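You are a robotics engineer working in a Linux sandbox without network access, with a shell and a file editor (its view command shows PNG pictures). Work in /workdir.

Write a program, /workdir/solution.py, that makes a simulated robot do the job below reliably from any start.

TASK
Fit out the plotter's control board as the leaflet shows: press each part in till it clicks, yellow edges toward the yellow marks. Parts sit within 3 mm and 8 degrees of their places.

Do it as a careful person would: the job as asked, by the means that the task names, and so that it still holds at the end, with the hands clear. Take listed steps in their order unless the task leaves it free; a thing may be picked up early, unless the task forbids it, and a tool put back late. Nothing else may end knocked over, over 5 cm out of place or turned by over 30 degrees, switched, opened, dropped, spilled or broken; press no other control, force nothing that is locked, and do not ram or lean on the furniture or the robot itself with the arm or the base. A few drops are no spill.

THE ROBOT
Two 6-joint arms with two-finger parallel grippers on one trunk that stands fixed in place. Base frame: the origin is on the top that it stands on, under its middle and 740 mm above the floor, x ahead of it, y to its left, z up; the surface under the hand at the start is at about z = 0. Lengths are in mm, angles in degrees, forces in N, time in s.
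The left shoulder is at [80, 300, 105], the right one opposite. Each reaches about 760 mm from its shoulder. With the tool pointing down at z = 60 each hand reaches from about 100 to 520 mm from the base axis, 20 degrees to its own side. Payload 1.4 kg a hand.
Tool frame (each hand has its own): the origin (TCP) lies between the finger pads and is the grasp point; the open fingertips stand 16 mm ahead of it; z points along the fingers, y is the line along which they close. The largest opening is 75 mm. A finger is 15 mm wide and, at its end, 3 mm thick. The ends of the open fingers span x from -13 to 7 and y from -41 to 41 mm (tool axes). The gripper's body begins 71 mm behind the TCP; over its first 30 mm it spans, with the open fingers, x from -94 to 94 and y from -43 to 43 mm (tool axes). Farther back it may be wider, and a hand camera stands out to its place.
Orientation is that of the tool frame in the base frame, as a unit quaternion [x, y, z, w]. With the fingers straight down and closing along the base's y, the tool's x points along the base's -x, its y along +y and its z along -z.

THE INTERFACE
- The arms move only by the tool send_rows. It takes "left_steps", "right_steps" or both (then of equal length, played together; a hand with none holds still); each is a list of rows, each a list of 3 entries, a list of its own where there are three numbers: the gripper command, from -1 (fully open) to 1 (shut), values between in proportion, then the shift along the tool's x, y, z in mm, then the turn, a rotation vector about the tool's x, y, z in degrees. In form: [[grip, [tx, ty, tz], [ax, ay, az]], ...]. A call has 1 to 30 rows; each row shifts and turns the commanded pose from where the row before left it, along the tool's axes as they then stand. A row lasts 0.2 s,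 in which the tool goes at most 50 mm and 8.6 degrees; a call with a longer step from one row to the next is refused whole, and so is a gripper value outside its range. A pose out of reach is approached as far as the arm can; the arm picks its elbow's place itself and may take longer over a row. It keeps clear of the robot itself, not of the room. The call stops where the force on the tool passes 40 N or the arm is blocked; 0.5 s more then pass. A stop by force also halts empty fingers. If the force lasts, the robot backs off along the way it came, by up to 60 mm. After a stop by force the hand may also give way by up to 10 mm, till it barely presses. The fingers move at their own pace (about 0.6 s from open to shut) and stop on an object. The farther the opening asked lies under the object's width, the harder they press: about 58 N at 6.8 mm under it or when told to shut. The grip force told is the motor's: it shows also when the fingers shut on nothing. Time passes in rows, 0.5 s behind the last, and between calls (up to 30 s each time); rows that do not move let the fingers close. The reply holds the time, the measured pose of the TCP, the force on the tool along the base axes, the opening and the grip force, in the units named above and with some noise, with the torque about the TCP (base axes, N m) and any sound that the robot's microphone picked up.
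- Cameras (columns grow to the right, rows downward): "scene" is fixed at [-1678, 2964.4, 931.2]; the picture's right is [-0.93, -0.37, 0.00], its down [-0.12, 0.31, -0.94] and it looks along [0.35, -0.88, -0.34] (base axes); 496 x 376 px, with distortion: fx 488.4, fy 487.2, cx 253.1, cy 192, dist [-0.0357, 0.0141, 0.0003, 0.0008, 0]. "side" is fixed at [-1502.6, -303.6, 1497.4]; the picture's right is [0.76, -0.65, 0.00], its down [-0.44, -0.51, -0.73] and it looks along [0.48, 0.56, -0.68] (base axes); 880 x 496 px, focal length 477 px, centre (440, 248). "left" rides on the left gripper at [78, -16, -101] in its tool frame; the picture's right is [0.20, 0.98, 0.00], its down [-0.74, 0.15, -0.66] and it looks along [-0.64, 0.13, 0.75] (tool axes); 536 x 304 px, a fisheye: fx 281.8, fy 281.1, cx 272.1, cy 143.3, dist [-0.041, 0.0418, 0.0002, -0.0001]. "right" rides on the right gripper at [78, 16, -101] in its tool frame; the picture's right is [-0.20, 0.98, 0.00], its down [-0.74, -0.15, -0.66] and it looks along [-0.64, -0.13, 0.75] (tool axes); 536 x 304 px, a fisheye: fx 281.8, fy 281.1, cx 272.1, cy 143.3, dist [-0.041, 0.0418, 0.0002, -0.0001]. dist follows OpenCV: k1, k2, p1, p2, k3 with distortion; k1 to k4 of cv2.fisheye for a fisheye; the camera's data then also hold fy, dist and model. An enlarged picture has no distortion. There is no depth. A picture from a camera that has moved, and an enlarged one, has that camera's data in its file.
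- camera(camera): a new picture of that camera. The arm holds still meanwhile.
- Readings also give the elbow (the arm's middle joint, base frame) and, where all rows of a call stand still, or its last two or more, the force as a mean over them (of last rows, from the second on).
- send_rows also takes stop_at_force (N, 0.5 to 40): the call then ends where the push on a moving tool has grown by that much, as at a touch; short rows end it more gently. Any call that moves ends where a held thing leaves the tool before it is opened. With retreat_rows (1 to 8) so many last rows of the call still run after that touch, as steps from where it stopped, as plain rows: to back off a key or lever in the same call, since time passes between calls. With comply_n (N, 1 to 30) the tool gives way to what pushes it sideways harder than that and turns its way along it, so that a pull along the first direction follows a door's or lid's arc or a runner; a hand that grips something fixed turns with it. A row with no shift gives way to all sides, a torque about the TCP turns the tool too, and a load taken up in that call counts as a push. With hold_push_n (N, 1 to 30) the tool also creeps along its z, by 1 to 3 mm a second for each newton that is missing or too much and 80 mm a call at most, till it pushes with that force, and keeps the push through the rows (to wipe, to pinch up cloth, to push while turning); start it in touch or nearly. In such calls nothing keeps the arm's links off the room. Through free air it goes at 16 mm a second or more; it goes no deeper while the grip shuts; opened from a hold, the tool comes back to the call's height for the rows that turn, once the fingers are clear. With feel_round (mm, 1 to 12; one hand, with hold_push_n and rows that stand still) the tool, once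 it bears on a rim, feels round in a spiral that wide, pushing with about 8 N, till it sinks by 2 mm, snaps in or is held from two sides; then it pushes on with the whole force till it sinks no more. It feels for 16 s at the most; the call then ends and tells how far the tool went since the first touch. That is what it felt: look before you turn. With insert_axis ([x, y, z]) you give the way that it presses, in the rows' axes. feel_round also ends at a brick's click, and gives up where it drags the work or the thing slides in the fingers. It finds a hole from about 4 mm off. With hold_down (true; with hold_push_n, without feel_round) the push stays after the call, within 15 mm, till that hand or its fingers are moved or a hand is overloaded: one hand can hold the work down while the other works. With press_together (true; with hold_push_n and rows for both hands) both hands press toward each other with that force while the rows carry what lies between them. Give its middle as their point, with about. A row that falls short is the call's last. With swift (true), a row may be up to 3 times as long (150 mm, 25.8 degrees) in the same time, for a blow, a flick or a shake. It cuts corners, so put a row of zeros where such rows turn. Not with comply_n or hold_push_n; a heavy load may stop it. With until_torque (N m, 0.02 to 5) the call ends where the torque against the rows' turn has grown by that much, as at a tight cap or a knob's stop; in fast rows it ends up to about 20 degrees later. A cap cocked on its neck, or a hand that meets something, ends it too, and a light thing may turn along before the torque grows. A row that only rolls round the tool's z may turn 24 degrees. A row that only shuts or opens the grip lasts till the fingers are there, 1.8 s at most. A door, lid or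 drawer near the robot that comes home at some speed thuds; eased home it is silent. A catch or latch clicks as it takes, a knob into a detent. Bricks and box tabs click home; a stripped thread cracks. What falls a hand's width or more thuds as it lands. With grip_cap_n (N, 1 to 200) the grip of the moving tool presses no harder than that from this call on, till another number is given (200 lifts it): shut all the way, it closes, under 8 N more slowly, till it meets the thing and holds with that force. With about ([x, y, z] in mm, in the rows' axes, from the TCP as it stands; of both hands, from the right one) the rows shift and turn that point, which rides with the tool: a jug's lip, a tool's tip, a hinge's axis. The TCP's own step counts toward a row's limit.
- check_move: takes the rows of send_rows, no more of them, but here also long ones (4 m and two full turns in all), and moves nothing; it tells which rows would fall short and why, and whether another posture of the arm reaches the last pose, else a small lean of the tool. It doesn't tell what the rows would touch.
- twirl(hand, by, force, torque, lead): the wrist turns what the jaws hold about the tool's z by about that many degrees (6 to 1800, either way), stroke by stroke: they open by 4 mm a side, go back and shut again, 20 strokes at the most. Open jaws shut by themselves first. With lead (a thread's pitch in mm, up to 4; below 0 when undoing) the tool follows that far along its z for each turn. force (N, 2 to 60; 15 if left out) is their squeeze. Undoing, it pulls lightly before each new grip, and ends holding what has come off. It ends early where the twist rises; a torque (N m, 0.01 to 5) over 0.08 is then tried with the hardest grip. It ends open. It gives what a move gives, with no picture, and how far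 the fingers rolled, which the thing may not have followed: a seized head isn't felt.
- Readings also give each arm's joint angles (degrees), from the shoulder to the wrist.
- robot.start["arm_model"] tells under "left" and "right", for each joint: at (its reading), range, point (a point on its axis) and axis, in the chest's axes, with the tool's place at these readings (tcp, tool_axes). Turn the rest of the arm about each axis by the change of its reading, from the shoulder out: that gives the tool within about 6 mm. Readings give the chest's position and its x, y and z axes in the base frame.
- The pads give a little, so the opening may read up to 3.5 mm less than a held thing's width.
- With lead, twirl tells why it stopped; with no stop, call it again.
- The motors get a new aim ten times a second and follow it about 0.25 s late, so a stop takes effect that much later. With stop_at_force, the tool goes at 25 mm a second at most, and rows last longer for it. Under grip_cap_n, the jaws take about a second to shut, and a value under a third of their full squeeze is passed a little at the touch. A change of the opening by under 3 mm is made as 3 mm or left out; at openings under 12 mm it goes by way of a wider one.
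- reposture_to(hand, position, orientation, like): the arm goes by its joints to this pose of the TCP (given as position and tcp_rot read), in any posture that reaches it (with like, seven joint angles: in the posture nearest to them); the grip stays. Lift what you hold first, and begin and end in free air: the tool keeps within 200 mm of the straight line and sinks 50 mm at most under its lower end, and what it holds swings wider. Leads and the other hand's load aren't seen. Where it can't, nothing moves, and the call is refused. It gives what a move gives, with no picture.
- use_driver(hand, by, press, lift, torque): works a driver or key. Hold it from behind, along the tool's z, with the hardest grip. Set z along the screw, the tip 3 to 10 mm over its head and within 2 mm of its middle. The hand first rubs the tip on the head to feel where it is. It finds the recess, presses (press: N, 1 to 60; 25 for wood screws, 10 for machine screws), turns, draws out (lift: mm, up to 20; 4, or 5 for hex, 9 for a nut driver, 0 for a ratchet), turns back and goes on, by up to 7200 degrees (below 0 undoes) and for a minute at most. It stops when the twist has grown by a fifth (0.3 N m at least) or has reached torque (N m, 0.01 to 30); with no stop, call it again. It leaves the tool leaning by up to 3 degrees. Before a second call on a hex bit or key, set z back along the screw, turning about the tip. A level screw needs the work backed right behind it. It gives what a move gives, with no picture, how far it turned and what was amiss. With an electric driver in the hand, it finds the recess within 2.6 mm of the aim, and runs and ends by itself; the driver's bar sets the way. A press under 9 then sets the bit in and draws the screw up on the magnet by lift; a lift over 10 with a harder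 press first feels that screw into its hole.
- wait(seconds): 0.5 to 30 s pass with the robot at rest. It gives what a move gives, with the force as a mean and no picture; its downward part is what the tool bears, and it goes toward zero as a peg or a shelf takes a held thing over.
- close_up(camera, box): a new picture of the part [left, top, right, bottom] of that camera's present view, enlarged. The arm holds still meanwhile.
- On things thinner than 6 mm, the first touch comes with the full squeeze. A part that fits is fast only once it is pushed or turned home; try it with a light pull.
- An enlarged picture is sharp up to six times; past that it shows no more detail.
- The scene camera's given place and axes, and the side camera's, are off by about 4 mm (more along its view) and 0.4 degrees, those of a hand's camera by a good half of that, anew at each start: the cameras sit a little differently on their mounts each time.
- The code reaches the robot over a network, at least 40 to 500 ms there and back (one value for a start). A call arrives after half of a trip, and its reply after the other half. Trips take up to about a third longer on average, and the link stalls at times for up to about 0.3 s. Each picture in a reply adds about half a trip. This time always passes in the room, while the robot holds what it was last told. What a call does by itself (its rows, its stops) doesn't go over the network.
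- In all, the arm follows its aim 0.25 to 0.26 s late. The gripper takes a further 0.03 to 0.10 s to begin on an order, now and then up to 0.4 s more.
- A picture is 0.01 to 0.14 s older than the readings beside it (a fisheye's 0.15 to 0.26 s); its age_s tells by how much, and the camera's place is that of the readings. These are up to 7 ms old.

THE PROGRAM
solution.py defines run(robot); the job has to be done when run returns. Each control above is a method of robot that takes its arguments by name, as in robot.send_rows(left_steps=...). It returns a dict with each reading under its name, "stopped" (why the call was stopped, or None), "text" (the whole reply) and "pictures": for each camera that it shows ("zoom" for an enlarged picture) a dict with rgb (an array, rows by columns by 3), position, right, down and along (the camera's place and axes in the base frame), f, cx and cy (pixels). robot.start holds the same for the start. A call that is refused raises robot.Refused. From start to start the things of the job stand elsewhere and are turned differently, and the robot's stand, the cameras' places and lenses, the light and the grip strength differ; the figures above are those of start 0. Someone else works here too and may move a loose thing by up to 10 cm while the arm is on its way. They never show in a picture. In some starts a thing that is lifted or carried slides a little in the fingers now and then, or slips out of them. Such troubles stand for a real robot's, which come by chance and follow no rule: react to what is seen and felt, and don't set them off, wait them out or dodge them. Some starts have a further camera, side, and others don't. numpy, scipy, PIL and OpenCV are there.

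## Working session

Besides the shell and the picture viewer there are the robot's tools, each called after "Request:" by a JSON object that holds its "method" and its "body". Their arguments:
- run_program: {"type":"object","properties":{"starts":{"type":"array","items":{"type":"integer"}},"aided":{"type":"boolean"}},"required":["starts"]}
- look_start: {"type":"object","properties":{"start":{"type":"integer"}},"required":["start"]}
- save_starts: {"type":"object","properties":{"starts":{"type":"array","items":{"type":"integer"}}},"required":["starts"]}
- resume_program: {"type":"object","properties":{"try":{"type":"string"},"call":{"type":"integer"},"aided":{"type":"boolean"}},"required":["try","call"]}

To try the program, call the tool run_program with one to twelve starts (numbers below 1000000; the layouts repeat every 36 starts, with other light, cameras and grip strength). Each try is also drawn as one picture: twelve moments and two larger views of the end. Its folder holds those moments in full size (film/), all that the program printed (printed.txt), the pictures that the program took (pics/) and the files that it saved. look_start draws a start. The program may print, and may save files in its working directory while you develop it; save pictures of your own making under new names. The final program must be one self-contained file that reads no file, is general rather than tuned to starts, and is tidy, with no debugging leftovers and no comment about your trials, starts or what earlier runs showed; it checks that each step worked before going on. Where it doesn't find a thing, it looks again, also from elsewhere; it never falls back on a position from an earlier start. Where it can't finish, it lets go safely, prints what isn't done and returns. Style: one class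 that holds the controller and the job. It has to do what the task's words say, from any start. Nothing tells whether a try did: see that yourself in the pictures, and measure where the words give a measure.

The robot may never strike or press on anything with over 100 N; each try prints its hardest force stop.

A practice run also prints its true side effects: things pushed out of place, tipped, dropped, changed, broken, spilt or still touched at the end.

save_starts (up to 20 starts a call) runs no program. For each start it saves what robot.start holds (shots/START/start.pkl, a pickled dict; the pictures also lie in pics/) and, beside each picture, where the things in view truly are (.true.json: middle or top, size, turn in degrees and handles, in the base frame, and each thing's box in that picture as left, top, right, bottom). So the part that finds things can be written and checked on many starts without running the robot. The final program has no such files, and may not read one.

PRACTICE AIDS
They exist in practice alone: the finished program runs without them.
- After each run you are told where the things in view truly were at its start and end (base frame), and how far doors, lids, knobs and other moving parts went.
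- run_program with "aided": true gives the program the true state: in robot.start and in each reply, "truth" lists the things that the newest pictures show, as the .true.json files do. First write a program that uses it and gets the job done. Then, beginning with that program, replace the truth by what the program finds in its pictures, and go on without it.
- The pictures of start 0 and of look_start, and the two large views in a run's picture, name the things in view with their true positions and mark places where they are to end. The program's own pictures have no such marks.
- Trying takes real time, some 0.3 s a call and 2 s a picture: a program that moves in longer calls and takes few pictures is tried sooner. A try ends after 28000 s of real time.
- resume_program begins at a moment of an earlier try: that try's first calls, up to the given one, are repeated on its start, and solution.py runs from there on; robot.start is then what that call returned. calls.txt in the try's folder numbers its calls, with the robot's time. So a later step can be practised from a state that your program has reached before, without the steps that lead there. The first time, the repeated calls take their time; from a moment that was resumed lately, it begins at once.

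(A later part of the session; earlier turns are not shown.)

```bash
cd /workdir; wc -l src/*.py; ls
```

```text
   289 src/a_geom.py
   100 src/b_shape.py
     6 src/build.py
    37 src/c_view.py
   195 src/d_seeing.py
   155 src/e_things.py
   222 src/g_search.py
   112 src/h_grasp.py
    95 src/i_jam.py
   233 src/m_arm.py
   122 src/n_look.py
   209 src/o_survey.py
   297 src/p_parts.py
   111 src/p_stuck.py
   244 src/q_fit.py
     2 src/z_run.py
  2429 total
dev
pics
runs
shots
solution.py
src
start0
```

```bash
cd /workdir; cat src/a_geom.py src/e_things.py src/m_arm.py
```

```text
"""Fits the loose parts into the plotter's control board with two arms and their hand cameras.

Lengths are in mm and angles in degrees. Poses are 4 x 4 matrices.
"""
import heapq
import itertools
from collections import Counter
from contextlib import suppress
from functools import lru_cache, partial
from types import SimpleNamespace as Record

import cv2
import numpy as np
from scipy.optimize import least_squares
from scipy.spatial import ConvexHull
from scipy.spatial.transform import Rotation

# ---------------------------------------------------------------- poses

X, Y, Z = np.eye(3)


def norm(v):
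    return np.linalg.norm(v, axis=-1)


def unit(v):
    return v / (norm(v)[..., None] + 1e-12)


def pose(rotation=np.eye(3), position=(0, 0, 0)):
    rotation, position = np.asarray(rotation, float), np.asarray(position, float)
    T = np.zeros(np.broadcast_shapes(rotation.shape[:-2], position.shape[:-1]) + (4, 4))
    T[..., :3, :3], T[..., :3, 3], T[..., 3, 3] = rotation, position, 1
    return T


def shift(*position):
    return pose(position=position[0] if len(position) == 1 else position)


def turn(axis, angle):
    """Rotation about coordinate axis 0, 1 or 2."""
    a = np.radians(angle)
    i, j = (axis + 1) % 3, (axis + 2) % 3
    T = np.zeros(np.shape(a) + (4, 4))
    T[..., axis, axis] = T[..., 3, 3] = 1
    T[..., i, i] = T[..., j, j] = np.cos(a)
    T[..., j, i], T[..., i, j] = np.sin(a), -np.sin(a)
    return T


def spin(vector):
    return pose(Rotation.from_rotvec(vector, degrees=True).as_matrix())


def twist(T):
    return Rotation.from_matrix(T[..., :3, :3]).as_rotvec(degrees=True)


def inv(T):
    R = np.swapaxes(T[..., :3, :3], -1, -2)
    return pose(R, -(R @ T[..., :3, 3:])[..., 0])


def carry(T, points):
    """Points of a frame, seen from the frame that it stands in."""
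    if np.ndim(points) == 1:
        return T[..., :3, :3] @ points + T[..., :3, 3]
    return points @ np.swapaxes(T[..., :3, :3], -1, -2) + T[..., None, :3, 3]


def nudge(T, step, about):
    """T shifted by step[:3] and turned by step[3:] about one of its own points."""
    centre = carry(T, about)
    return shift(centre + step[:3]) @ spin(step[3:]) @ shift(-centre) @ T


def difference(T, U, about=np.zeros(3)):
    """The step that nudges U to T."""
    return np.concatenate([carry(T, about) - carry(U, about), twist(T @ inv(U))], -1)


def facing(direction):
    """A rotation whose z axis lies along direction."""
    z = unit(np.asarray(direction, float))
    x = unit(np.cross(Y if abs(z[1]) < .99 else X, z))
    return pose(np.array([x, np.cross(z, x), z]).T)


def directions(count):
    k = np.arange(count) + .5
    z, a = 1 - 2 * k / count, k * np.pi * (3 - 5 ** .5)
    return np.c_[np.sqrt(1 - z * z) * np.cos(a), np.sqrt(1 - z * z) * np.sin(a), z]


def grid(*axes):
    return np.stack(np.meshgrid(*axes, indexing='ij'), -1).reshape(-1, len(axes))


# ---------------------------------------------------------------- convex solids

FACES = 12


def solid(corners):
    """The outward planes of the convex hull of some corners."""
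    planes = np.unique(ConvexHull(corners).equations.round(5), axis=0)
    return np.resize(planes, (FACES, 4))


def cuboid(low, high):
    return np.resize(np.r_[np.c_[np.eye(3), -np.array(high)], np.c_[-np.eye(3), low]], (FACES, 4))


def placed(T, solids):
    return solids @ inv(T)


def gap(points, solids):
    """Distance of each point from the nearest solid; never too large, and negative inside."""
    flat = np.reshape(points, (-1, 3)).astype('f4')
    nearest = np.full(len(flat), 999, 'f4')
    for planes in np.asarray(solids, 'f4'):
        np.minimum(nearest, (planes[:, :3] @ flat.T + planes[:, 3:]).max(0), out=nearest)
    return nearest.reshape(np.shape(points)[:-1])


def hidden(eye, points, solids, margin=0.):
    """Which points have a solid between them and the eye."""
    behind = np.zeros(len(points), bool)
    for planes in solids:
        start, rate = planes[:, :3] @ eye + planes[:, 3] - margin, planes[:, :3] @ (points - eye).T + 1e-9
        t = -start[:, None] / rate
        enter, leave = np.where(rate < 0, t, 0).max(0), np.where(rate > 0, t, 1).min(0)
        behind |= np.maximum(enter, 0) < np.minimum(leave, 1)
    return behind


# ---------------------------------------------------------------- the robot

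SIDE = {'left': 1, 'right': -1}
OTHER = {'left': 'right', 'right': 'left'}
LOW = np.array([-148., -88, 26, -88, 2, -118])
HIGH = np.array([173., 118, 175, 88, 178, 118])
STIFFNESS = np.array([24.4, 24.4, 24.4, 3.05, 3.05, 3.05])
FLANGE = pose([[0, 0, 1], [0, 1, 0], [-1, 0, 0]], (166.3, 0, -44))
OPEN = 75.
TIP = 15.6


def arm_model(hand, errors=np.zeros(14)):
    """An arm with given errors: its joints' offsets, the give of three joints under load, and its base's shift and tilt."""
    return Record(hand=hand, side=SIDE[hand], errors=errors,
                  base=shift(errors[9:12] + (60, 300 * SIDE[hand], 105)) @ spin([*errors[12:], 0]))


def misreading(arm, joints):
    """How far the joints truly stand from their readings."""
    lean, fore, pitch = np.moveaxis(np.radians(np.cumsum(joints[..., 1:4], -1) - (0, 107, 90)), -1, 0)
    loads = np.cumsum([1.3 * np.cos(pitch), 4.3 * np.cos(fore), 7.1 * np.sin(lean)], 0)[::-1]
    return arm.errors[:6] + np.moveaxis(loads, 0, -1) * arm.errors[6:9] @ np.eye(6)[1:4]


def links(arm, joints):
    """Frames of the upper arm, forearm, wrist and tool."""
    s, q = arm.side, np.moveaxis(joints + misreading(arm, joints), -1, 0)
    upper = arm.base @ turn(2, -s * q[0]) @ shift(20, 0, 0) @ turn(1, q[1])
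    fore = upper @ shift(0, 0, 264) @ turn(1, q[2] - 90)
    wrist = fore @ shift(245, 0, 60) @ turn(1, q[3])
    tool = wrist @ shift(74, 0, 0) @ turn(2, s * (q[4] - 90)) @ turn(0, -s * q[5]) @ FLANGE
    return upper, fore, wrist, tool


def forward(arm, joints):
    return links(arm, joints)[3]


def backward(arm, T):
    """Joint readings for tool poses; NaN where the arm is too short."""
    s, flange = arm.side, inv(arm.base) @ T @ inv(FLANGE)
    x, y, z = np.moveaxis(flange[..., :3, 3], -1, 0)
    heading = np.degrees(np.arctan2(y, x))
    M = turn(2, -heading) @ flange
    yaw = np.degrees(np.arcsin(np.clip(M[..., 1, 0], -1, 1)))
    pitch = np.arctan2(-M[..., 2, 0], M[..., 0, 0])
    pitch += 2 * np.pi * (pitch < -1.75)
    roll = np.degrees(np.arctan2(-M[..., 1, 2], M[..., 1, 1]))
    r, z = np.hypot(x, y) - 20 - 74 * np.cos(pitch), z + 74 * np.sin(pitch)
    cosine = (264 ** 2 + r * r + z * z - 245 ** 2 - 60 ** 2) / (2 * 264 * np.hypot(r, z))
    lean = np.arctan2(r, z) - np.arccos(np.where(np.abs(cosine) > 1, np.nan, cosine))
    fore = np.arctan2(264 * np.cos(lean) - z, r - 264 * np.sin(lean)) + np.arctan2(60, 245)
    lean, fore, pitch = np.degrees([lean, fore, pitch])
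    true = np.stack([-s * heading, lean, fore - lean + 90, pitch - fore, 90 + s * yaw, -s * roll], -1)
    return true - misreading(arm, true - misreading(arm, true - arm.errors[:6]))


def slack(arm, joints):
    """How far the joints are from their limits; negative out of reach."""
    error = misreading(arm, joints)
    return np.nan_to_num(np.minimum(joints + np.minimum(error, 0) - LOW, HIGH - joints - np.maximum(error, 0)).min(-1), nan=-99)


def jacobian(arm, joints):
    """For each joint, how the fingertips shift with one degree of it."""
    tips = carry(forward(arm, joints[..., None, :] + .01 * np.eye(7, 6)), 10 * Z)
    return (tips[..., :6, :] - tips[..., 6:, :]) / .01


def strength(arm, joints, direction=Z):
    """How hard the fingertips can push along a line before the soft joints give too far."""
    rates = jacobian(arm, joints)
    give = rates @ direction / STIFFNESS
    return np.minimum(np.minimum(13.5 / np.abs(give).max(-1), 120 / norm((give[..., None] * rates).sum(-2))), 35)


def paced(arm, start, goal, speed):
    """Rows along a straight line of joint angles, none longer than speed."""
    tools = forward(arm, np.linspace(start, goal, 21))
    steps = inv(tools[:-1]) @ tools[1:]
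    count = int(20 * max(norm(steps[:, :3, 3]).max() / speed, norm(twist(steps)).max() / 8)) + 1
    return np.linspace(start, goal, count + 1)[1:]


FINGER = [(15.6, -5, 2.9), (-12, -27.5, 7.8), (-31, -52, 15.8), (-56, -96, 27), (-66, -96, 27)]


def finger_corners(width, sections):
    """Corners of a finger between sections given as z, rear x and thickness."""
    return np.array([(x, width / 2 + y, z) for z, rear, thick in sections for x in (6.8, rear) for y in (0, thick)])


@lru_cache(None)
def gripper_solids(hand, width):
    fingers = [solid(finger_corners(width, FINGER[k:k + 2]) * (1, s, 1)) for k in range(4) for s in (1, -1)]
    y = -18 * SIDE[hand]
    body = [cuboid((-96, -43, -92), (13, 43, -64)), cuboid((-96, -31, -170), (-13, 31, -92)),
            cuboid((-13, y - 12, -132), (80, y + 12, -110)), cuboid((72, y - 20, -138), (112, y + 20, -96))]
    return np.array(fingers + body)


@lru_cache(None)
def finger_points(width):
    """Points on both fingers, closest together at their ends."""
    z = np.r_[TIP:4:-2, 4:-16:-4, -16:-67:-10]
    rear, thick = (np.interp(-z, [-f[0] for f in FINGER], [f[k] for f in FINGER]) for k in (1, 2))
    points = np.array([(x, width / 2 + y, z[i]) for i in range(len(z))
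                       for x in np.linspace(6.8, rear[i], 6) for y in (0, thick[i])])
    return np.r_[points, points * (1, -1, 1)]


@lru_cache(None)
def body_points(hand):
    y = -18 * SIDE[hand]
    return np.r_[grid(np.linspace(-96, 13, 5), (-43, 0, 43), (-64, -92)), grid((-96, -13), (-31, 31), (-115, -150)),
                 grid((20, 50), (y,), (-120,)), grid((72, 112), (y - 20, y + 20), (-96, -138))]


# The balls (middle and radius) that the robot keeps apart, for its left side: in the hand, and in the body and upper arm.
HAND_BALLS = np.array([(-5, 38, 0, 14), (-5, -38, 0, 14), (-10, 38, -54, 25), (-10, -38, -54, 25), (-43, 0, -72, 65),
                       (-82, 0, -147, 38), (85, -20, -112, 20)])
BODY_BALLS = np.array([(52, 300, 48, 53), (70, 300, 140, 43), (60, 372, 32, 46), (60, 230, 32, 49), (-16, 0, 15, 70), (-20, 0, 100, 43),
                       (52, -300, 48, 53), (70, -300, 140, 43), (60, -230, 32, 49)])
ARM_BALLS = np.array([(0, 0, 5, 52), (0, 0, 75, 42), (0, 0, 140, 42), (0, 0, 210, 42)])


def own_room(joints):
    """How far a hand is from the robot's own body, and its wrist from the shoulder's axis."""
    arm = arm_model('left')
    upper, _, wrist, tool = links(arm, joints)
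    middles = carry(tool, HAND_BALLS[:, :3])[..., None, :]
    gaps = [(norm(middles - carry(T, balls[:, :3])[..., None, :, :]) - balls[:, 3] - HAND_BALLS[:, 3:]).min((-1, -2))
            for T, balls in ((np.eye(4), BODY_BALLS), (upper, ARM_BALLS))]
    return np.min([*gaps, norm(carry(inv(arm.base) @ wrist, 74 * X)[..., :2]) - 50], 0)


def apart(hand, joints, others):
    """How far the robot takes a hand to be from the other one, in the nearest of several postures of that one."""
    own, other = (carry(forward(arm_model(side), angles), HAND_BALLS[:, :3] * (1, SIDE[side], 1))
                  for side, angles in ((hand, joints), (OTHER[hand], others)))
    return (norm(own[:, None, :, None] - other[:, None]) - HAND_BALLS[:, 3:] - HAND_BALLS[:, 3]).min((1, 2, 3))


def arm_points(arm, joints):
    """Points along the middle of the arm's links."""
    upper, fore, wrist, tool = links(arm, joints)
    along = np.linspace(0, 1, 6)[:, None]
    return np.concatenate([carry(upper, along * (0, 0, 264)), carry(fore, along * (205, 0, 0) + (40, 0, 60)),
                           carry(wrist, along[::5] * (74, 0, 0)), carry(tool, np.array([(-44., 0, -125)]))], -2)
# ---------------------------------------------------------------- the things of the job

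BOARD_TOP = 18.
SOCKET_TOP = 9.3
SHAFT_TOP = 18.9
KINDS = {  # main colour and its patch's radius, height of the shoulder on the socket, the socket's colour, size and slots
    'controller': ('blue', 8, 6.2, 'black', (41, 20.6), [(0, s * 7.62, 37, 1.45) for s in (1, -1)]),
    'display': ('grey', 9, 6.2, 'black', (23.2, 29.8), [(0, s * 12.2, 19.2, 1.45) for s in (1, -1)]),
    'stepper': ('red', 5, 6.2, 'black', (18, 23.15), [(s * 6.35, 0, 1.45, 19.2) for s in (1, -1)]),
    'fuse': ('purple', 5, 6.4, 'black', (18.6, 5.1), [(s * 4.6, 0, 5.7, 1.3) for s in (1, -1)]),
    'relay': ('grey', 7, 7, 'black', (10.4, 18.1), [(0, s * 6.5, 6.5, 1.3) for s in (1, -1)]),
    'motor plug': ('green', 6, 8, 'green', (24.3, 11.2), [(0, 0, 20.4, 7.2)]),
    'power plug': ('orange', 5, 8, 'orange', (14.9, 11.2), [(0, 0, 10.8, 7.2)]),
    'knob': ('black', 6, 9.6, 'metal', (14, 14), [])}
KINDS = {kind: Record(**dict(zip(('colour', 'blob', 'shoulder', 'socket', 'size', 'slots'), row))) for kind, row in KINDS.items()}
UNMARKED = ('fuse', 'knob')

# The leaflet's steps: which part goes where on the board.
STEPS = [('controller', -66, -42), ('display', 12, -40), ('stepper', -80, 6), ('stepper', -35, 6), ('stepper', 10, 6),
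         ('fuse', 50, 6), ('relay', 90, 6), ('motor plug', -80, 52), ('motor plug', -35, 52), ('motor plug', 10, 52),
         ('power plug', 66, 52), ('knob', 80, -42)]
NESTS = [[('stepper', -60, 30), ('controller', 35, 30), ('fuse', -60, -30), ('stepper', -10, -30), ('stepper', 40, -30)],
         [('display', -52, 30), ('relay', 10, 30), ('motor plug', 60, 30), ('motor plug', -60, -30),
          ('power plug', -5, -30), ('motor plug', 50, -30)]]


def pin_rows(kind):
    """A module's two headers and their pins."""
    blocks = []
    for x, y, width, depth in KINDS[kind].slots:
        blocks += [block('black', span(x, width + 1.15), span(y, depth + 1.15), (6.2, 8.5), .2),
                   block('pins', span(x, width - .85), span(y, depth - .85), (0, 6.2))]
    return blocks


def plug(colour, width, ways):
    blocks = [block(colour, width, 13, (8, 23.8), .6), block(colour, width - 2.35, 6.7, (0, 8.6), .3),
              block('yellow', width - 1.5, (-6.85, -2.65), (19.7, 24.05), .2)]
    for x in (np.arange(ways) - (ways - 1) / 2) * 5:
        blocks += [block('black', span(x, 3.3), span(2, 4.05), (23.8, 23.82)),
                   block('metal', span(x, 3.4), (-6.8, -6.5), span(14.65, 3.4), 0, 1)]
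    return blocks


@lru_cache(None)
def part_shape(kind):
    """A part's frame has its origin under its middle, z up and the yellow edge toward -y."""
    return make_shape({
        'controller': [block('blue', 44, 18.4, (8.5, 10.1), .15), block('metal', (-6, 13.9), 11.9, (10.1, 18), .4),
                       block('metal', (-22.45, -14.4), 7.6, (10.1, 13.55), .7),
                       block('yellow', 26.15, (-9.6, -6.1), (8.8, 12.15), .3), *pin_rows('controller')],
        'display': [block('white', 38.3, 29.25, (8.5, 9.95), .15), block('white', 36.3, 20.2, (9.95, 16.5), .4),
                    block('black', 31.1, 15, (16.5, 16.52)), block('yellow', 24.1, (-14.9, -10.1), (8.85, 12.05), .3),
                    *pin_rows('display')],
        'stepper': [block('red', 15.4, 20.45, (8.5, 10.35), .15), block('yellow', 9.1, (-10.22, -5.5), (10.25, 15.05), .3),
< truncated lines 345-409 >
...and on its coloured blocks."""
    low, high = shape.low[0], shape.high[0]
    xs, ys, z = np.linspace(low[0] + 4, high[0] - 4, 9), np.linspace(low[1] + 4, high[1] - 4, 7), high[2:]
    inside = grid(xs, ys, z)
    inside = inside[shape.material[cast(shape, 5000 * Z, inside - 5000 * Z)[1]] == main]
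    ring = np.r_[grid(xs, (low[1] - 6, high[1] + 6), z), grid((low[0] - 6, high[0] + 6), ys, z)]
    marked = np.isin(shape.material[:-1], (M.yellow, M.black, M.orange))
    marks = np.c_[(shape.low + shape.high)[marked, :2] / 2, shape.high[marked, 2]]
    return (np.r_[inside, ring, marks], np.r_[[main] * (len(inside) + len(ring)), shape.material[:-1][marked]],
            np.repeat([1, -1, 1.5], [len(inside), len(ring), len(marks)]))


def finger_outline(width, camera):
    """The edges of both open fingertips that stand out for the hand's own camera."""
    ends = np.array([((6.6, 3.37, 12.8), (6.6, 7.77, -12)), ((6.6, 7.77, -12), (6.6, 13.5, -25.7)),
                     ((6.6, 0, 14.8), (6.6, 1, 14.8)), ((6.6, 1.5, 15.56), (6.6, 2.2, 15.56)),
                     ((6.6, 0, 14.8), (-4.9, 0, 14.8)), ((-4.9, 0, 14.8), (-26.2, 0, -11.2))])
    a, b = np.repeat(ends + (0, width / 2, 0), 8, 0).swapaxes(0, 1)
    point, tangent = a + (b - a) * np.tile(np.linspace(.15, .85, 8), len(ends))[:, None], unit(b - a)
    index = np.arange(2 * len(point))
    return Record(centre=camera, lines=Record(index=index, point=np.r_[point, point * (1, -1, 1)],
                                              tangent=np.r_[tangent, tangent * (1, -1, 1)], inner=index, outer=index + 1))


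@lru_cache(None)
def leaflet_shape():
    """The leaflet's frame has its origin at the middle of its foot, and y up the sheet."""
    return make_shape([block('white', 420, (0, 297), (-1, 0))], 6.)


def leaflet_tints():
    xs, ys = np.linspace(-200, 200, 17), np.linspace(10, 287, 12)
    margin, inside = np.r_[grid(xs, (6, 291), (0,)), grid((-204, 204), ys, (0,))], grid(xs[::2], ys[::2], (0,))
    foot, ring = grid(xs, (-3,), (9, 25)), np.r_[grid(xs, (307,), (0,)), grid((-219, 219), ys, (0,))]
    counts = [len(points) for points in (margin, inside, foot, ring)]
    return np.r_[margin, inside, foot, ring], np.repeat([M.white, M.table, M.table, M.white], counts), np.repeat([1, -.5, 1, -1], counts)
# ---------------------------------------------------------------- the controller and the job

class Setback(Exception):
    """A step did not come off."""


NOMINAL = {hand: arm_model(hand) for hand in SIDE}
USUAL_ERRORS = np.array([0, 0, -1, 0, 0, 0, .05, .2, .35, 0, 0, -.6, 0, 0])
ERROR_SPREAD = np.array([1.5, 1.5, 2.5, 3, 3, 3.5, .05, .2, .5, 6, 5, 3, .6, .7])
DEADBAND = np.array([.2, .45, .35, .28, .35, .3])
FIXED = np.array([cuboid((-40, -35, 0), (35, 35, 900))]
                 + [cuboid((0, y - 50, 0), (110, y + 50, 150)) for y in (300, -300)]
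                 + [cuboid((15, y - 105, 0), (105, y + 105, 22)) for y in (300, -300)] + [cuboid((-60, -52, 0), (45, 52, 15))])
PARKED = np.array([5., -30, 105, 75, 90, 0])
LOOKOUT = np.array([45., -5, 105, 70, 90, 0])
CRUISE = 60.
HOVER = 45.
APPROACH = 65.
HANDOVER = 25.


class Fitter:
    def __init__(self, robot):
        self.robot, self.readings, pictures = robot, robot.start, robot.start['pictures']
        self.random = np.random.default_rng(0)
        self.troubles = Setback, robot.Refused, ValueError, IndexError, cv2.error
        self.arm = {hand: arm_model(hand, USUAL_ERRORS) for hand in SIDE}
        self.command = {hand: self.joints(hand) for hand in SIDE}
        self.sag = {hand: np.zeros(6) for hand in SIDE}
        self.unsure = set(SIDE)
        self.grip = {hand: -1. for hand in SIDE}
        self.lens = {hand: lens_of(pictures[hand]) for hand in SIDE}
        self.mount = {hand: inv(forward(NOMINAL[hand], self.joints(hand))) @ camera_pose(pictures[hand]) for hand in SIDE}
        self.gain = {hand: BENCH / bench_colour([pictures[hand]['rgb']]) for hand in SIDE}
        self.sightings, self.overviews, self.board, self.holders, self.parts, self.misses = [], [], None, {}, [], []
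        self.clicked, self.setbacks, self.strokes = False, 0, np.zeros((0, 4, 4))
        self.leaflet = placed(shift(440, 0, 0) @ turn(1, 20), cuboid((0, -700, -100), (300, 700, 400)))

    # ------------------------------------------------------------ the arms

    def joints(self, hand):
        rotation = Rotation.from_quat(self.readings[hand + '_tcp_rot']).as_matrix()
        joints = backward(NOMINAL[hand], pose(rotation, self.readings[hand + '_position']))
        coarse = np.delete(self.readings[hand + '_joint angles'], 2)
        return joints if np.abs(joints - coarse).max() < 1 else coarse

    def tool(self, hand):
        return forward(self.arm[hand], self.joints(hand))

    def width(self, hand):
        return self.readings[hand + '_width']

    def listen(self):
        heard = self.readings.get('heard', '')
        self.clicked = (self.clicked or 'snap' in heard or 'click' in heard) and 'pop' not in heard

    def anchor(self, hand):
        """Sets the command to where the arm stands, since rows are counted from it."""
        joints = self.joints(hand)
        T = forward(NOMINAL[hand], joints)
        self.command[hand] = joints
        with suppress(self.robot.Refused):
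            self.readings = self.robot.reposture_to(hand=hand, position=T[:3, 3].tolist(), like=np.insert(joints, 2, 0).tolist(),
                                                    orientation=Rotation.from_matrix(T[:3, :3]).as_quat().tolist())
            self.unsure.discard(hand)

    def rows(self, hand, commands):
        tools = forward(NOMINAL[hand], np.r_[[self.command[hand]], commands])
        return {hand + '_steps': [[self.grip[hand], step[:3, 3].tolist(), twist(step).tolist()]
                                  for step in inv(tools[:-1]) @ tools[1:]]}

    def send(self, hand, stops, speed=45., **options):
        """Plays joint commands from stop to stop, in rows no longer than speed. Tells whether they all ran."""
        commands = np.concatenate([paced(NOMINAL[hand], a, b, speed) for a, b in zip([self.command[hand], *stops], stops)])
        for part in np.split(commands, range(30, len(commands), 30)):
            rows = self.rows(hand, part)
            near_other = norm(forward(self.arm[hand], part)[:, :3, 3] - self.tool(OTHER[hand])[:3, 3]).min() < 350
            if near_other and len(part) > 4 and 'would meet' in self.robot.check_move(**rows)['text']:
                return False
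            self.readings = self.robot.send_rows(**rows, **options)
            self.listen()
            self.command[hand] = part[-1]
            if self.readings['stopped'] or 'out of reach' in self.readings['text']:
                self.command[hand] = self.joints(hand)
                self.unsure.add(hand)
                return False
        return True

    def follow(self, hand, stops):
        """Goes through the given joint angles, with the command ahead by what friction and weight take."""
        stops = stops + self.sag[hand] + DEADBAND * np.clip(np.diff([self.joints(hand), *stops], axis=0) / .15, -1, 1)
        if not self.send(hand, [*stops, stops[-1]]):
            raise Setback('the arm was stopped on its way')

    def settle(self, hand, goal, tolerance):
        """Creeps up on joint angles till the fingertips are within the tolerance."""
        stuck = np.zeros(6)
        for _ in range(5):
            before = self.joints(hand)
            error = difference(forward(self.arm[hand], goal), self.tool(hand), 10 * Z)
            if norm(error[:3]) < tolerance and norm(error[3:]) < 1.2 * tolerance:
                return
            way = np.sign(goal - before) * (np.abs(goal - before) > tolerance * np.array([.06, .06, .06, .12, .15, .3]))
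            lead = np.maximum(way * (self.command[hand] - self.sag[hand] - before), .7 * DEADBAND) + stuck
            self.send(hand, [np.where(way, goal + self.sag[hand] + way * lead, self.command[hand])] * 2)
            stuck = .25 * DEADBAND * (np.abs(self.joints(hand) - before) < .02) * np.abs(way)

    def glide(self, hand, T, speed=12., tolerance=None):
        """Takes the tool along a straight line to a pose nearby."""
        start = self.tool(hand)
        step = difference(T, start)
        shares = np.linspace(0, 1, int(norm(step[:3]) / speed) + 2)[1:]
        stops = backward(self.arm[hand], np.array([nudge(start, share * step, np.zeros(3)) for share in shares]))
        if slack(self.arm[hand], stops).min() < -1:
            raise Setback('the pose is out of reach')
        self.follow(hand, stops)
        if tolerance:
            self.settle(hand, stops[-1], tolerance)

    def lift(self, hand, rise):
        """Takes the tool straight up, as far as the arm gets."""
        poses = shift(np.outer(np.linspace(0, rise, 12), Z)) @ self.tool(hand)
        reached = np.cumprod(slack(self.arm[hand], backward(self.arm[hand], poses[1:])) > -1).sum()
        self.glide(hand, poses[reached])

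    def descend(self, hand, T, tolerance=.5):
        """Goes to a place above a pose, and from there straight down to it."""
        self.travel(hand, backward(self.arm[hand], shift(0, 0, HOVER) @ T))
        self.glide(hand, shift(0, 0, 12) @ T, 12, tolerance)
        self.glide(hand, T, 5, tolerance)

    def wait(self, seconds):
        self.readings = self.robot.wait(seconds=seconds)

    def bear(self, hand, joints, force, rows=1, **options):
        """Commands the arm so that, at these joint angles, the fingertips bear on something with this force."""
        return self.send(hand, [joints + jacobian(self.arm[hand], joints) @ force / STIFFNESS] * rows, 20, **options)

    def set_width(self, hand, width, **options):
        self.grip[hand] = float(np.clip(1 - 2 * width / OPEN, -1, 1))
        self.send(hand, [self.command[hand]], **options)

    def load(self, hand):
        return next((part for part in self.parts if part.hand == hand), None)

    def arm_solids(self, hand, joints=None):
        upper, fore, wrist, tool = links(self.arm[hand], self.joints(hand) if joints is None else joints)
        return np.r_[placed(tool, gripper_solids(hand, round(self.width(hand), 1))),
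                     [placed(wrist, cuboid((-35, -45, -40), (110, 45, 45))), placed(fore, cuboid((0, -40, 0), (275, 40, 95))),
                      placed(upper, cuboid((-35, -45, 0), (35, 45, 300)))]]

    def clearance(self, hand, joints, solids, floor=0., loaded=True):
        """The least gap between the arm with its load and the solids or a level floor, for each set of joint angles."""
        points, part = np.r_[finger_points(round(self.width(hand)))[::7], body_points(hand)], self.load(hand)
        if part and loaded:
            points = np.r_[points, carry(part.held, part.shape.corners[::3])]
        points, limbs = carry(forward(self.arm[hand], joints), points), arm_points(self.arm[hand], joints)
        return np.min([gap(points, solids).min(-1), points[..., 2].min(-1) - floor, own_room(joints) + min(3 * self.setbacks, 20),
                       gap(limbs[..., 4:, :], solids).min(-1) - 40], 0)

    def bench(self):
        """How far the bench top goes to the right and to the left; the board is at its middle."""
        return np.array([-410, 410]) if self.board is None else self.board[1, 3] + np.array([-650, 650])

    def furniture(self):
        beyond = [cuboid((-900, y, -900), (2000, y + 900, 2000)) for y in self.bench() + (-915, 15)]
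        return np.r_[FIXED, beyond, [self.leaflet]]

    def surroundings(self, hand):
        return np.r_[self.furniture(), self.arm_solids(OTHER[hand]) - (0, 0, 0, 25)]

    def route(self, hand, goal):
        """Joint angles to pass through on a free way to the goal."""
        start, solids, arm = self.joints(hand), self.surroundings(hand), self.arm[hand]
        ends = self.clearance(hand, np.array([start, goal]), solids, 55)

        def free(a, b):
            way = np.linspace(a, b, int(np.abs(b - a).max() / 2.5) + 3)
            tcp = forward(arm, np.r_[way, [start, goal]])[:, :3, 3]
            wanted = np.minimum(15, (ends - 2 + .2 * norm(tcp[:-2, None] - tcp[-2:])).min(1))
            return (self.clearance(hand, way, solids, 55) > wanted).all()

        if free(start, goal):
            return [goal]
        trees = [[start]], [[goal]]
        for count in range(600):
            near_end, far_end = trees[count % 2], trees[1 - count % 2]
            spread = self.random.uniform(2, 10 + count / 4)
            point = (start + self.random.uniform(-.1, 1.1) * (goal - start) if count % 3 else near_end[0][0])
            point = point + spread * (self.random.normal(size=6) - (0, .7, 0, 0, 0, 0))
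            if slack(arm, point) > 2:
                near_way, far_way = (min(tree, key=lambda way: norm(way[-1] - point)) for tree in (near_end, far_end))
                if free(near_way[-1], point):
                    near_end.append(near_way + [point])
                    if free(point, far_way[-1]):
                        way = (near_way + [point] + far_way[::-1])[::1 if count % 2 == 0 else -1]
                        for k in range(len(way) - 2, 0, -1):
                            if free(way[k - 1], way[k + 1]):
                                del way[k]
                        return way[1:]
        raise Setback('there is no free way for the arm')

    def travel(self, hand, goal):
        """Moves through free air to the given joint angles, and notes how far the joints sag there."""
        if slack(self.arm[hand], goal) < -1:
            raise Setback('the pose is out of reach')
        if hand in self.unsure:
            self.anchor(hand)
        stops = [self.joints(hand), *self.route(hand, goal)]
        far = np.abs(goal - stops[0]).max() > 12
        if far:
            self.sag[hand] = np.zeros(6)
        self.follow(hand, stops[1:])
        if far:
            sag = self.command[hand] - self.joints(hand) - DEADBAND * np.clip(goal - stops[-2], -1, 1)
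            self.sag[hand] = np.clip(sag - np.clip(sag, -.25, .25), -2, 2)

    def effort(self, hand, joints):
        """Roughly the seconds that it takes to go to these joint angles."""
        return np.abs(joints - self.joints(hand)).max(-1) / 35

    def parking(self, hand):
        options = PARKED - np.outer((0,) if self.board is None else (55, 40, 25, 10, 0), np.eye(6)[0])
        return options[np.argmax(np.minimum(self.clearance(hand, options, self.furniture(), loaded=False), 30))]

    def park(self, hand):
        """Takes a hand up and out of the other's way. Where that other hand bars the way, it goes first."""
        if np.abs(self.joints(hand) - self.parking(hand)).max() > 3:
            try:
                self.travel(hand, self.parking(hand))
            except Setback:
                self.travel(OTHER[hand], self.parking(OTHER[hand]))
                self.travel(hand, self.parking(hand))
```

```bash
cd /workdir; sed -n 48,122p src/e_things.py; cat src/n_look.py
```

```text
    return make_shape({
        'controller': [block('blue', 44, 18.4, (8.5, 10.1), .15), block('metal', (-6, 13.9), 11.9, (10.1, 18), .4),
                       block('metal', (-22.45, -14.4), 7.6, (10.1, 13.55), .7),
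                       block('yellow', 26.15, (-9.6, -6.1), (8.8, 12.15), .3), *pin_rows('controller')],
        'display': [block('white', 38.3, 29.25, (8.5, 9.95), .15), block('white', 36.3, 20.2, (9.95, 16.5), .4),
                    block('black', 31.1, 15, (16.5, 16.52)), block('yellow', 24.1, (-14.9, -10.1), (8.85, 12.05), .3),
                    *pin_rows('display')],
        'stepper': [block('red', 15.4, 20.45, (8.5, 10.35), .15), block('yellow', 9.1, (-10.22, -5.5), (10.25, 15.05), .3),
                    block('red', 11.1, (-4.7, 9.1), (10.35, 13.65), .1), *pin_rows('stepper'),
                    *(block('metal', span(2.69 * k, 1.33), (-4.6, 9.05), (13.65, 25.12)) for k in range(-2, 3))],
        'fuse': [block('purple', 18.2, 4.4, (6.45, 17.5), .3), block('purple', 18.7, 5.5, (17.5, 19.27), .3),
                 *(block('metal', span(x, 5.25), .82, (-.05, 6.45)) for x in (4.57, -4.57))],
        'relay': [block('grey', 15.55, 22.2, (7, 31.95), .7), block('yellow', 14.8, (-11.35, -6.2), (25.9, 32.2), .2),
                  *(block('metal', 6.2, span(y, .8), (0, 7)) for y in (6.5, -6.5))],
        'motor plug': plug('green', 22.2, 4),
        'power plug': plug('orange', 12.65, 2),
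        'knob': [block('black', 19, 19, (0, 17.5), .4, 2)]}[kind], .8)


def socket(kind, x, y, material, wall, top):
    (width, depth), slots = KINDS[kind].size, KINDS[kind].slots
    return [block(material, span(x, width + 2 * wall), span(y, depth + 2 * wall), (0, top)),
            *(block('metal', span(x + a, w), span(y + b, d), span(top, .02)) for a, b, w, d in slots)]


@lru_cache(None)
def board_shape():
    """The board's frame has y away from the yellow marks and z = 0 on its top."""
    blocks = [block('pcb', 225, 150, (-1.6, 0)), block('metal', 250, 170, (-16.6, -13.4), .8),
              block('metal', 293.8, 23.6, (-16.6, -14.7), .3)]
    for kind, x, y in STEPS:
        blocks += socket(kind, x, y, KINDS[kind].socket, 0, 7.7 if kind == 'knob' else SOCKET_TOP)
        if kind == 'knob':
            blocks.append(block('metal', span(x, 5.8), span(y, 5.8), (7.7, SHAFT_TOP), 0, 2))
        if kind not in UNMARKED:
            width, depth = KINDS[kind].size
            blocks.append(block('yellow', span(x, width + .4), span(y - depth / 2 - 3.5, 5.3), (0, .01)))
    for s, x in ((1, 100.1), (-1, -103)):
        blocks += [block('black', span(x, 6.9), span(36, 6.9), (0, 9), 0, 2),
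                   block('metal', span(s * 137.2, 7.9), 7.9, (-14.7, -11.3), .4, 2),
                   *(block('metal', span(s * 106.1, 4.4), span(y, 4.4), (-13.4, 2.05), 0, 2) for y in (69.1, -69.1))]
    return make_shape(blocks, 2.)


@lru_cache(None)
def holder_shape(number):
    nests = [part for kind, x, y in NESTS[number] for part in socket(kind, x, y, 'pink', 2.5, 15.3)]
    return make_shape([block('pink', 176, 120, (0, 5), .5), *nests], 2.)


def seats_of(kind, x, y):
    """The poses in the board's frame that a fitted part may have."""
    rim = SHAFT_TOP if kind == 'knob' else SOCKET_TOP
    return shift(x, y, rim - KINDS[kind].shoulder) @ turn(2, np.arange(0, 360, {'knob': 15, 'fuse': 180}.get(kind, 360)))


@lru_cache(None)
def resting_poses(kind):
    """The poses in which a part lies steadily on a level top."""
    if kind == 'knob':
        return np.eye(4)[None]
    shape = part_shape(kind)
    planes = np.unique(ConvexHull(shape.corners).equations.round(4), axis=0)
    heights = -planes @ np.r_[shape.centre, 1]
    feet = shape.centre + heights[:, None] * planes[:, :3]
    margins = [min(-(foot @ other[:3] + other[3]) / norm(np.cross(other[:3], plane[:3])) for other in planes
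                   if abs(other[:3] @ plane[:3]) < .999) for foot, plane in zip(feet, planes)]
    return np.array([shift(0, 0, height) @ inv(facing(-plane[:3])) @ shift(-shape.centre)
                     for plane, height, margin in zip(planes, heights, margins) if margin > .3 * height])


def top_tints(shape, main):
    """Points for a search by colour: on a flat thing's top, round it, and on its coloured blocks."""
    low, high = shape.low[0], shape.high[0]
    xs, ys, z = np.linspace(low[0] + 4, high[0] - 4, 9), np.linspace(low[1] + 4, high[1] - 4, 7), high[2:]
    # ------------------------------------------------------------ the cameras

    def eye(self, hand):
        return self.tool(hand) @ self.mount[hand]

    def picture(self, hand, target=None, radius=0.):
        """The hand camera's whole view, or a close-up of a ball round the target."""
        if target is None:
            picture = self.robot.camera(camera=hand)['pictures'][hand]
        else:
            point = carry(inv(self.eye(hand)), target)
            half = np.clip(self.lens[hand].focal[0] * radius / norm(point), 36, HEIGHT / 2)
            middle = np.clip(pixels(self.lens[hand], point), half, self.lens[hand].size - half)
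            picture = self.robot.close_up(camera=hand, box=np.r_[middle - half, middle + half].tolist())['pictures']['zoom']
        view = Record(hand=hand, rgb=picture['rgb'], lens=lens_of(picture), width=self.width(hand), gain=self.gain[hand],
                      joints=self.joints(hand), cache={},
                      blockers=np.r_[gripper_solids(hand, 0)[:9], self.arm_solids(OTHER[hand]), self.arm_solids(hand)[-1:], FIXED[:3]])
        return self.update(view)

    def update(self, view):
        """Places a view by the latest calibration."""
        view.tool = forward(self.arm[view.hand], view.joints)
        view.blockers[:9] = placed(view.tool, gripper_solids(view.hand, round(view.width, 1))[:9])
        view.eye = view.tool @ self.mount[view.hand]
        return view

    def postures(self, hand, eyes):
        """The free joint angles that put the camera at some of these poses."""
        joints = backward(self.arm[hand], eyes @ inv(self.mount[hand]))
        joints = joints[slack(self.arm[hand], joints) > 4][:300]
        return joints[self.clearance(hand, joints, self.surroundings(hand), 45) > 12]

    def vantages(self, hand, target, distance, heights=(35, 80), count=1500):
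        """Free joint angles at which the camera has the target well before its fingers."""
        height = self.random.uniform(*heights, count)
        bearing, roll = self.random.uniform(0, 360, (2, count))
        return self.postures(hand, shift(target) @ turn(2, bearing) @ turn(1, 90 + height) @ shift(0, 0, -distance)
                             @ turn(2, roll) @ turn(0, -14))

    def sees(self, hand, joints, points):
        """Which points the camera has in plain view at these joint angles."""
        eye = forward(self.arm[hand], joints) @ self.mount[hand]
        local = carry(inv(eye), points)
        seen = (local[:, 2] > 50) & within(self.lens[hand], pixels(self.lens[hand], local), 5)
        solids = np.r_[self.arm_solids(hand, joints)[[*range(9), -1]], FIXED, [self.leaflet], self.arm_solids(OTHER[hand])[8:]]
        seen[seen] = ~hidden(eye[:3, 3], points[seen], solids, 2)
        return seen

    # ------------------------------------------------------------ calibration

    def calibrate_mount(self, hand):
        """Finds where the camera sits on the hand from the look of the open fingers."""
        self.set_width(hand, OPEN)
        view = self.picture(hand, carry(self.tool(hand), 5 * Z), 56)
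        fingers = finger_outline(view.width, self.mount[hand][:3, 3])
        fit = max((refine(fingers, [view], belief(view.tool, 3, .15), view.tool @ shift(.75 * a, b, .65 * a), (10, 8, 5, 3, 2, 2))
                   for a in (-3, -1, 1, 3) for b in (-3, -1, 1, 3)), key=lambda found: found.fit)
        if fit.fit > .55:
            self.mount[hand] = inv(fit.T) @ view.eye
        return fit.fit > .55

    def note_board(self, view, board):
        """Takes a sight of the board into the arms' errors and the board's place."""
        self.sightings.append((view.hand, view.joints, inv(view.eye) @ board))
        seen = {hand: [s for s in self.sightings if s[0] == hand] for hand in SIDE}

        def misfit(x):
            errors = []
            for hand, own in zip(SIDE, x[2:].reshape(2, -1)):
                errors.append((own - USUAL_ERRORS) / ERROR_SPREAD)
                if seen[hand]:
                    _, joints, boards = map(np.array, zip(*seen[hand]))
                    boards = forward(arm_model(hand, own), joints) @ self.mount[hand] @ boards
                    errors.append((difference(boards, shift(*x[:2], BOARD_TOP) @ turn(2, -90)) / np.repeat([1, .22], 3)).ravel())
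            return np.concatenate(errors)

        guess = np.r_[(board if self.board is None else self.board)[:2, 3], self.arm['left'].errors, self.arm['right'].errors]
        x = least_squares(misfit, guess, loss='soft_l1', f_scale=2, max_nfev=15, x_scale='jac').x
        self.board = shift(*x[:2], BOARD_TOP) @ turn(2, -90)
        self.arm = {hand: arm_model(hand, own) for hand, own in zip(SIDE, x[2:].reshape(2, -1))}
        self.update(view)

    def sight_board(self, view, spreads):
        """Looks for the board in a view, and learns from it if it shows well."""
        shape = board_shape()
        guess = shift(300, 0, BOARD_TOP) @ turn(2, -90) if self.board is None else self.board
        for _ in range(3):
            start = swarm(*top_tints(shape, M.pcb), [view], guess, spreads, self.random, size=2000, rounds=8)[0]
            found = refine(shape, [view], belief(start, 30, 10), reaches=(8, 6, 4, 3, 2, 2))
            if found.fit > .58 and found.count > 600:
                self.note_board(view, found.T)
                return True
        return False

    def calibrate(self):
        for hand in SIDE:
            mounted = self.calibrate_mount(hand)
            self.park(hand)
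            if not mounted:
                self.calibrate_mount(hand)
        for hand in SIDE:
            for heading in (0, -20, 20, -35):
                self.travel(hand, LOOKOUT + (heading, 0, 0, 0, 0, 0))
                self.overviews.append(self.picture(hand))
                if self.sight_board(self.overviews[-1], (50, 150, 10, 2, 2, 6) if self.board is None else (25, 25, 12, 3, 3, 4)):
                    break
            else:
                raise Setback('the board is not to be seen')
            self.park(OTHER[hand])
            for distance in (270, 210, 300, 200, 260, 240, 280, 330):
                earlier = np.array([joints for by, joints, _ in self.sightings if by == hand])
                options = self.vantages(hand, self.board[:3, 3], distance)
                if len(earlier) < 5 and len(options):
                    novelty = norm((options[:, None] - earlier) * (1, 1, 1, 1, 1, .4)).min(1)
                    with suppress(Setback):
                        self.travel(hand, options[np.argmax(novelty - 15 * self.effort(hand, options))])
                        self.overviews.append(self.picture(hand, self.board[:3, 3], 150))
                        self.sight_board(self.overviews[-1], (6, 6, 5, 1, 1, 1))
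                        self.overviews[-1].cache.clear()
                        if distance > 250:
                            self.overviews.append(self.picture(hand))
            self.park(hand)
```

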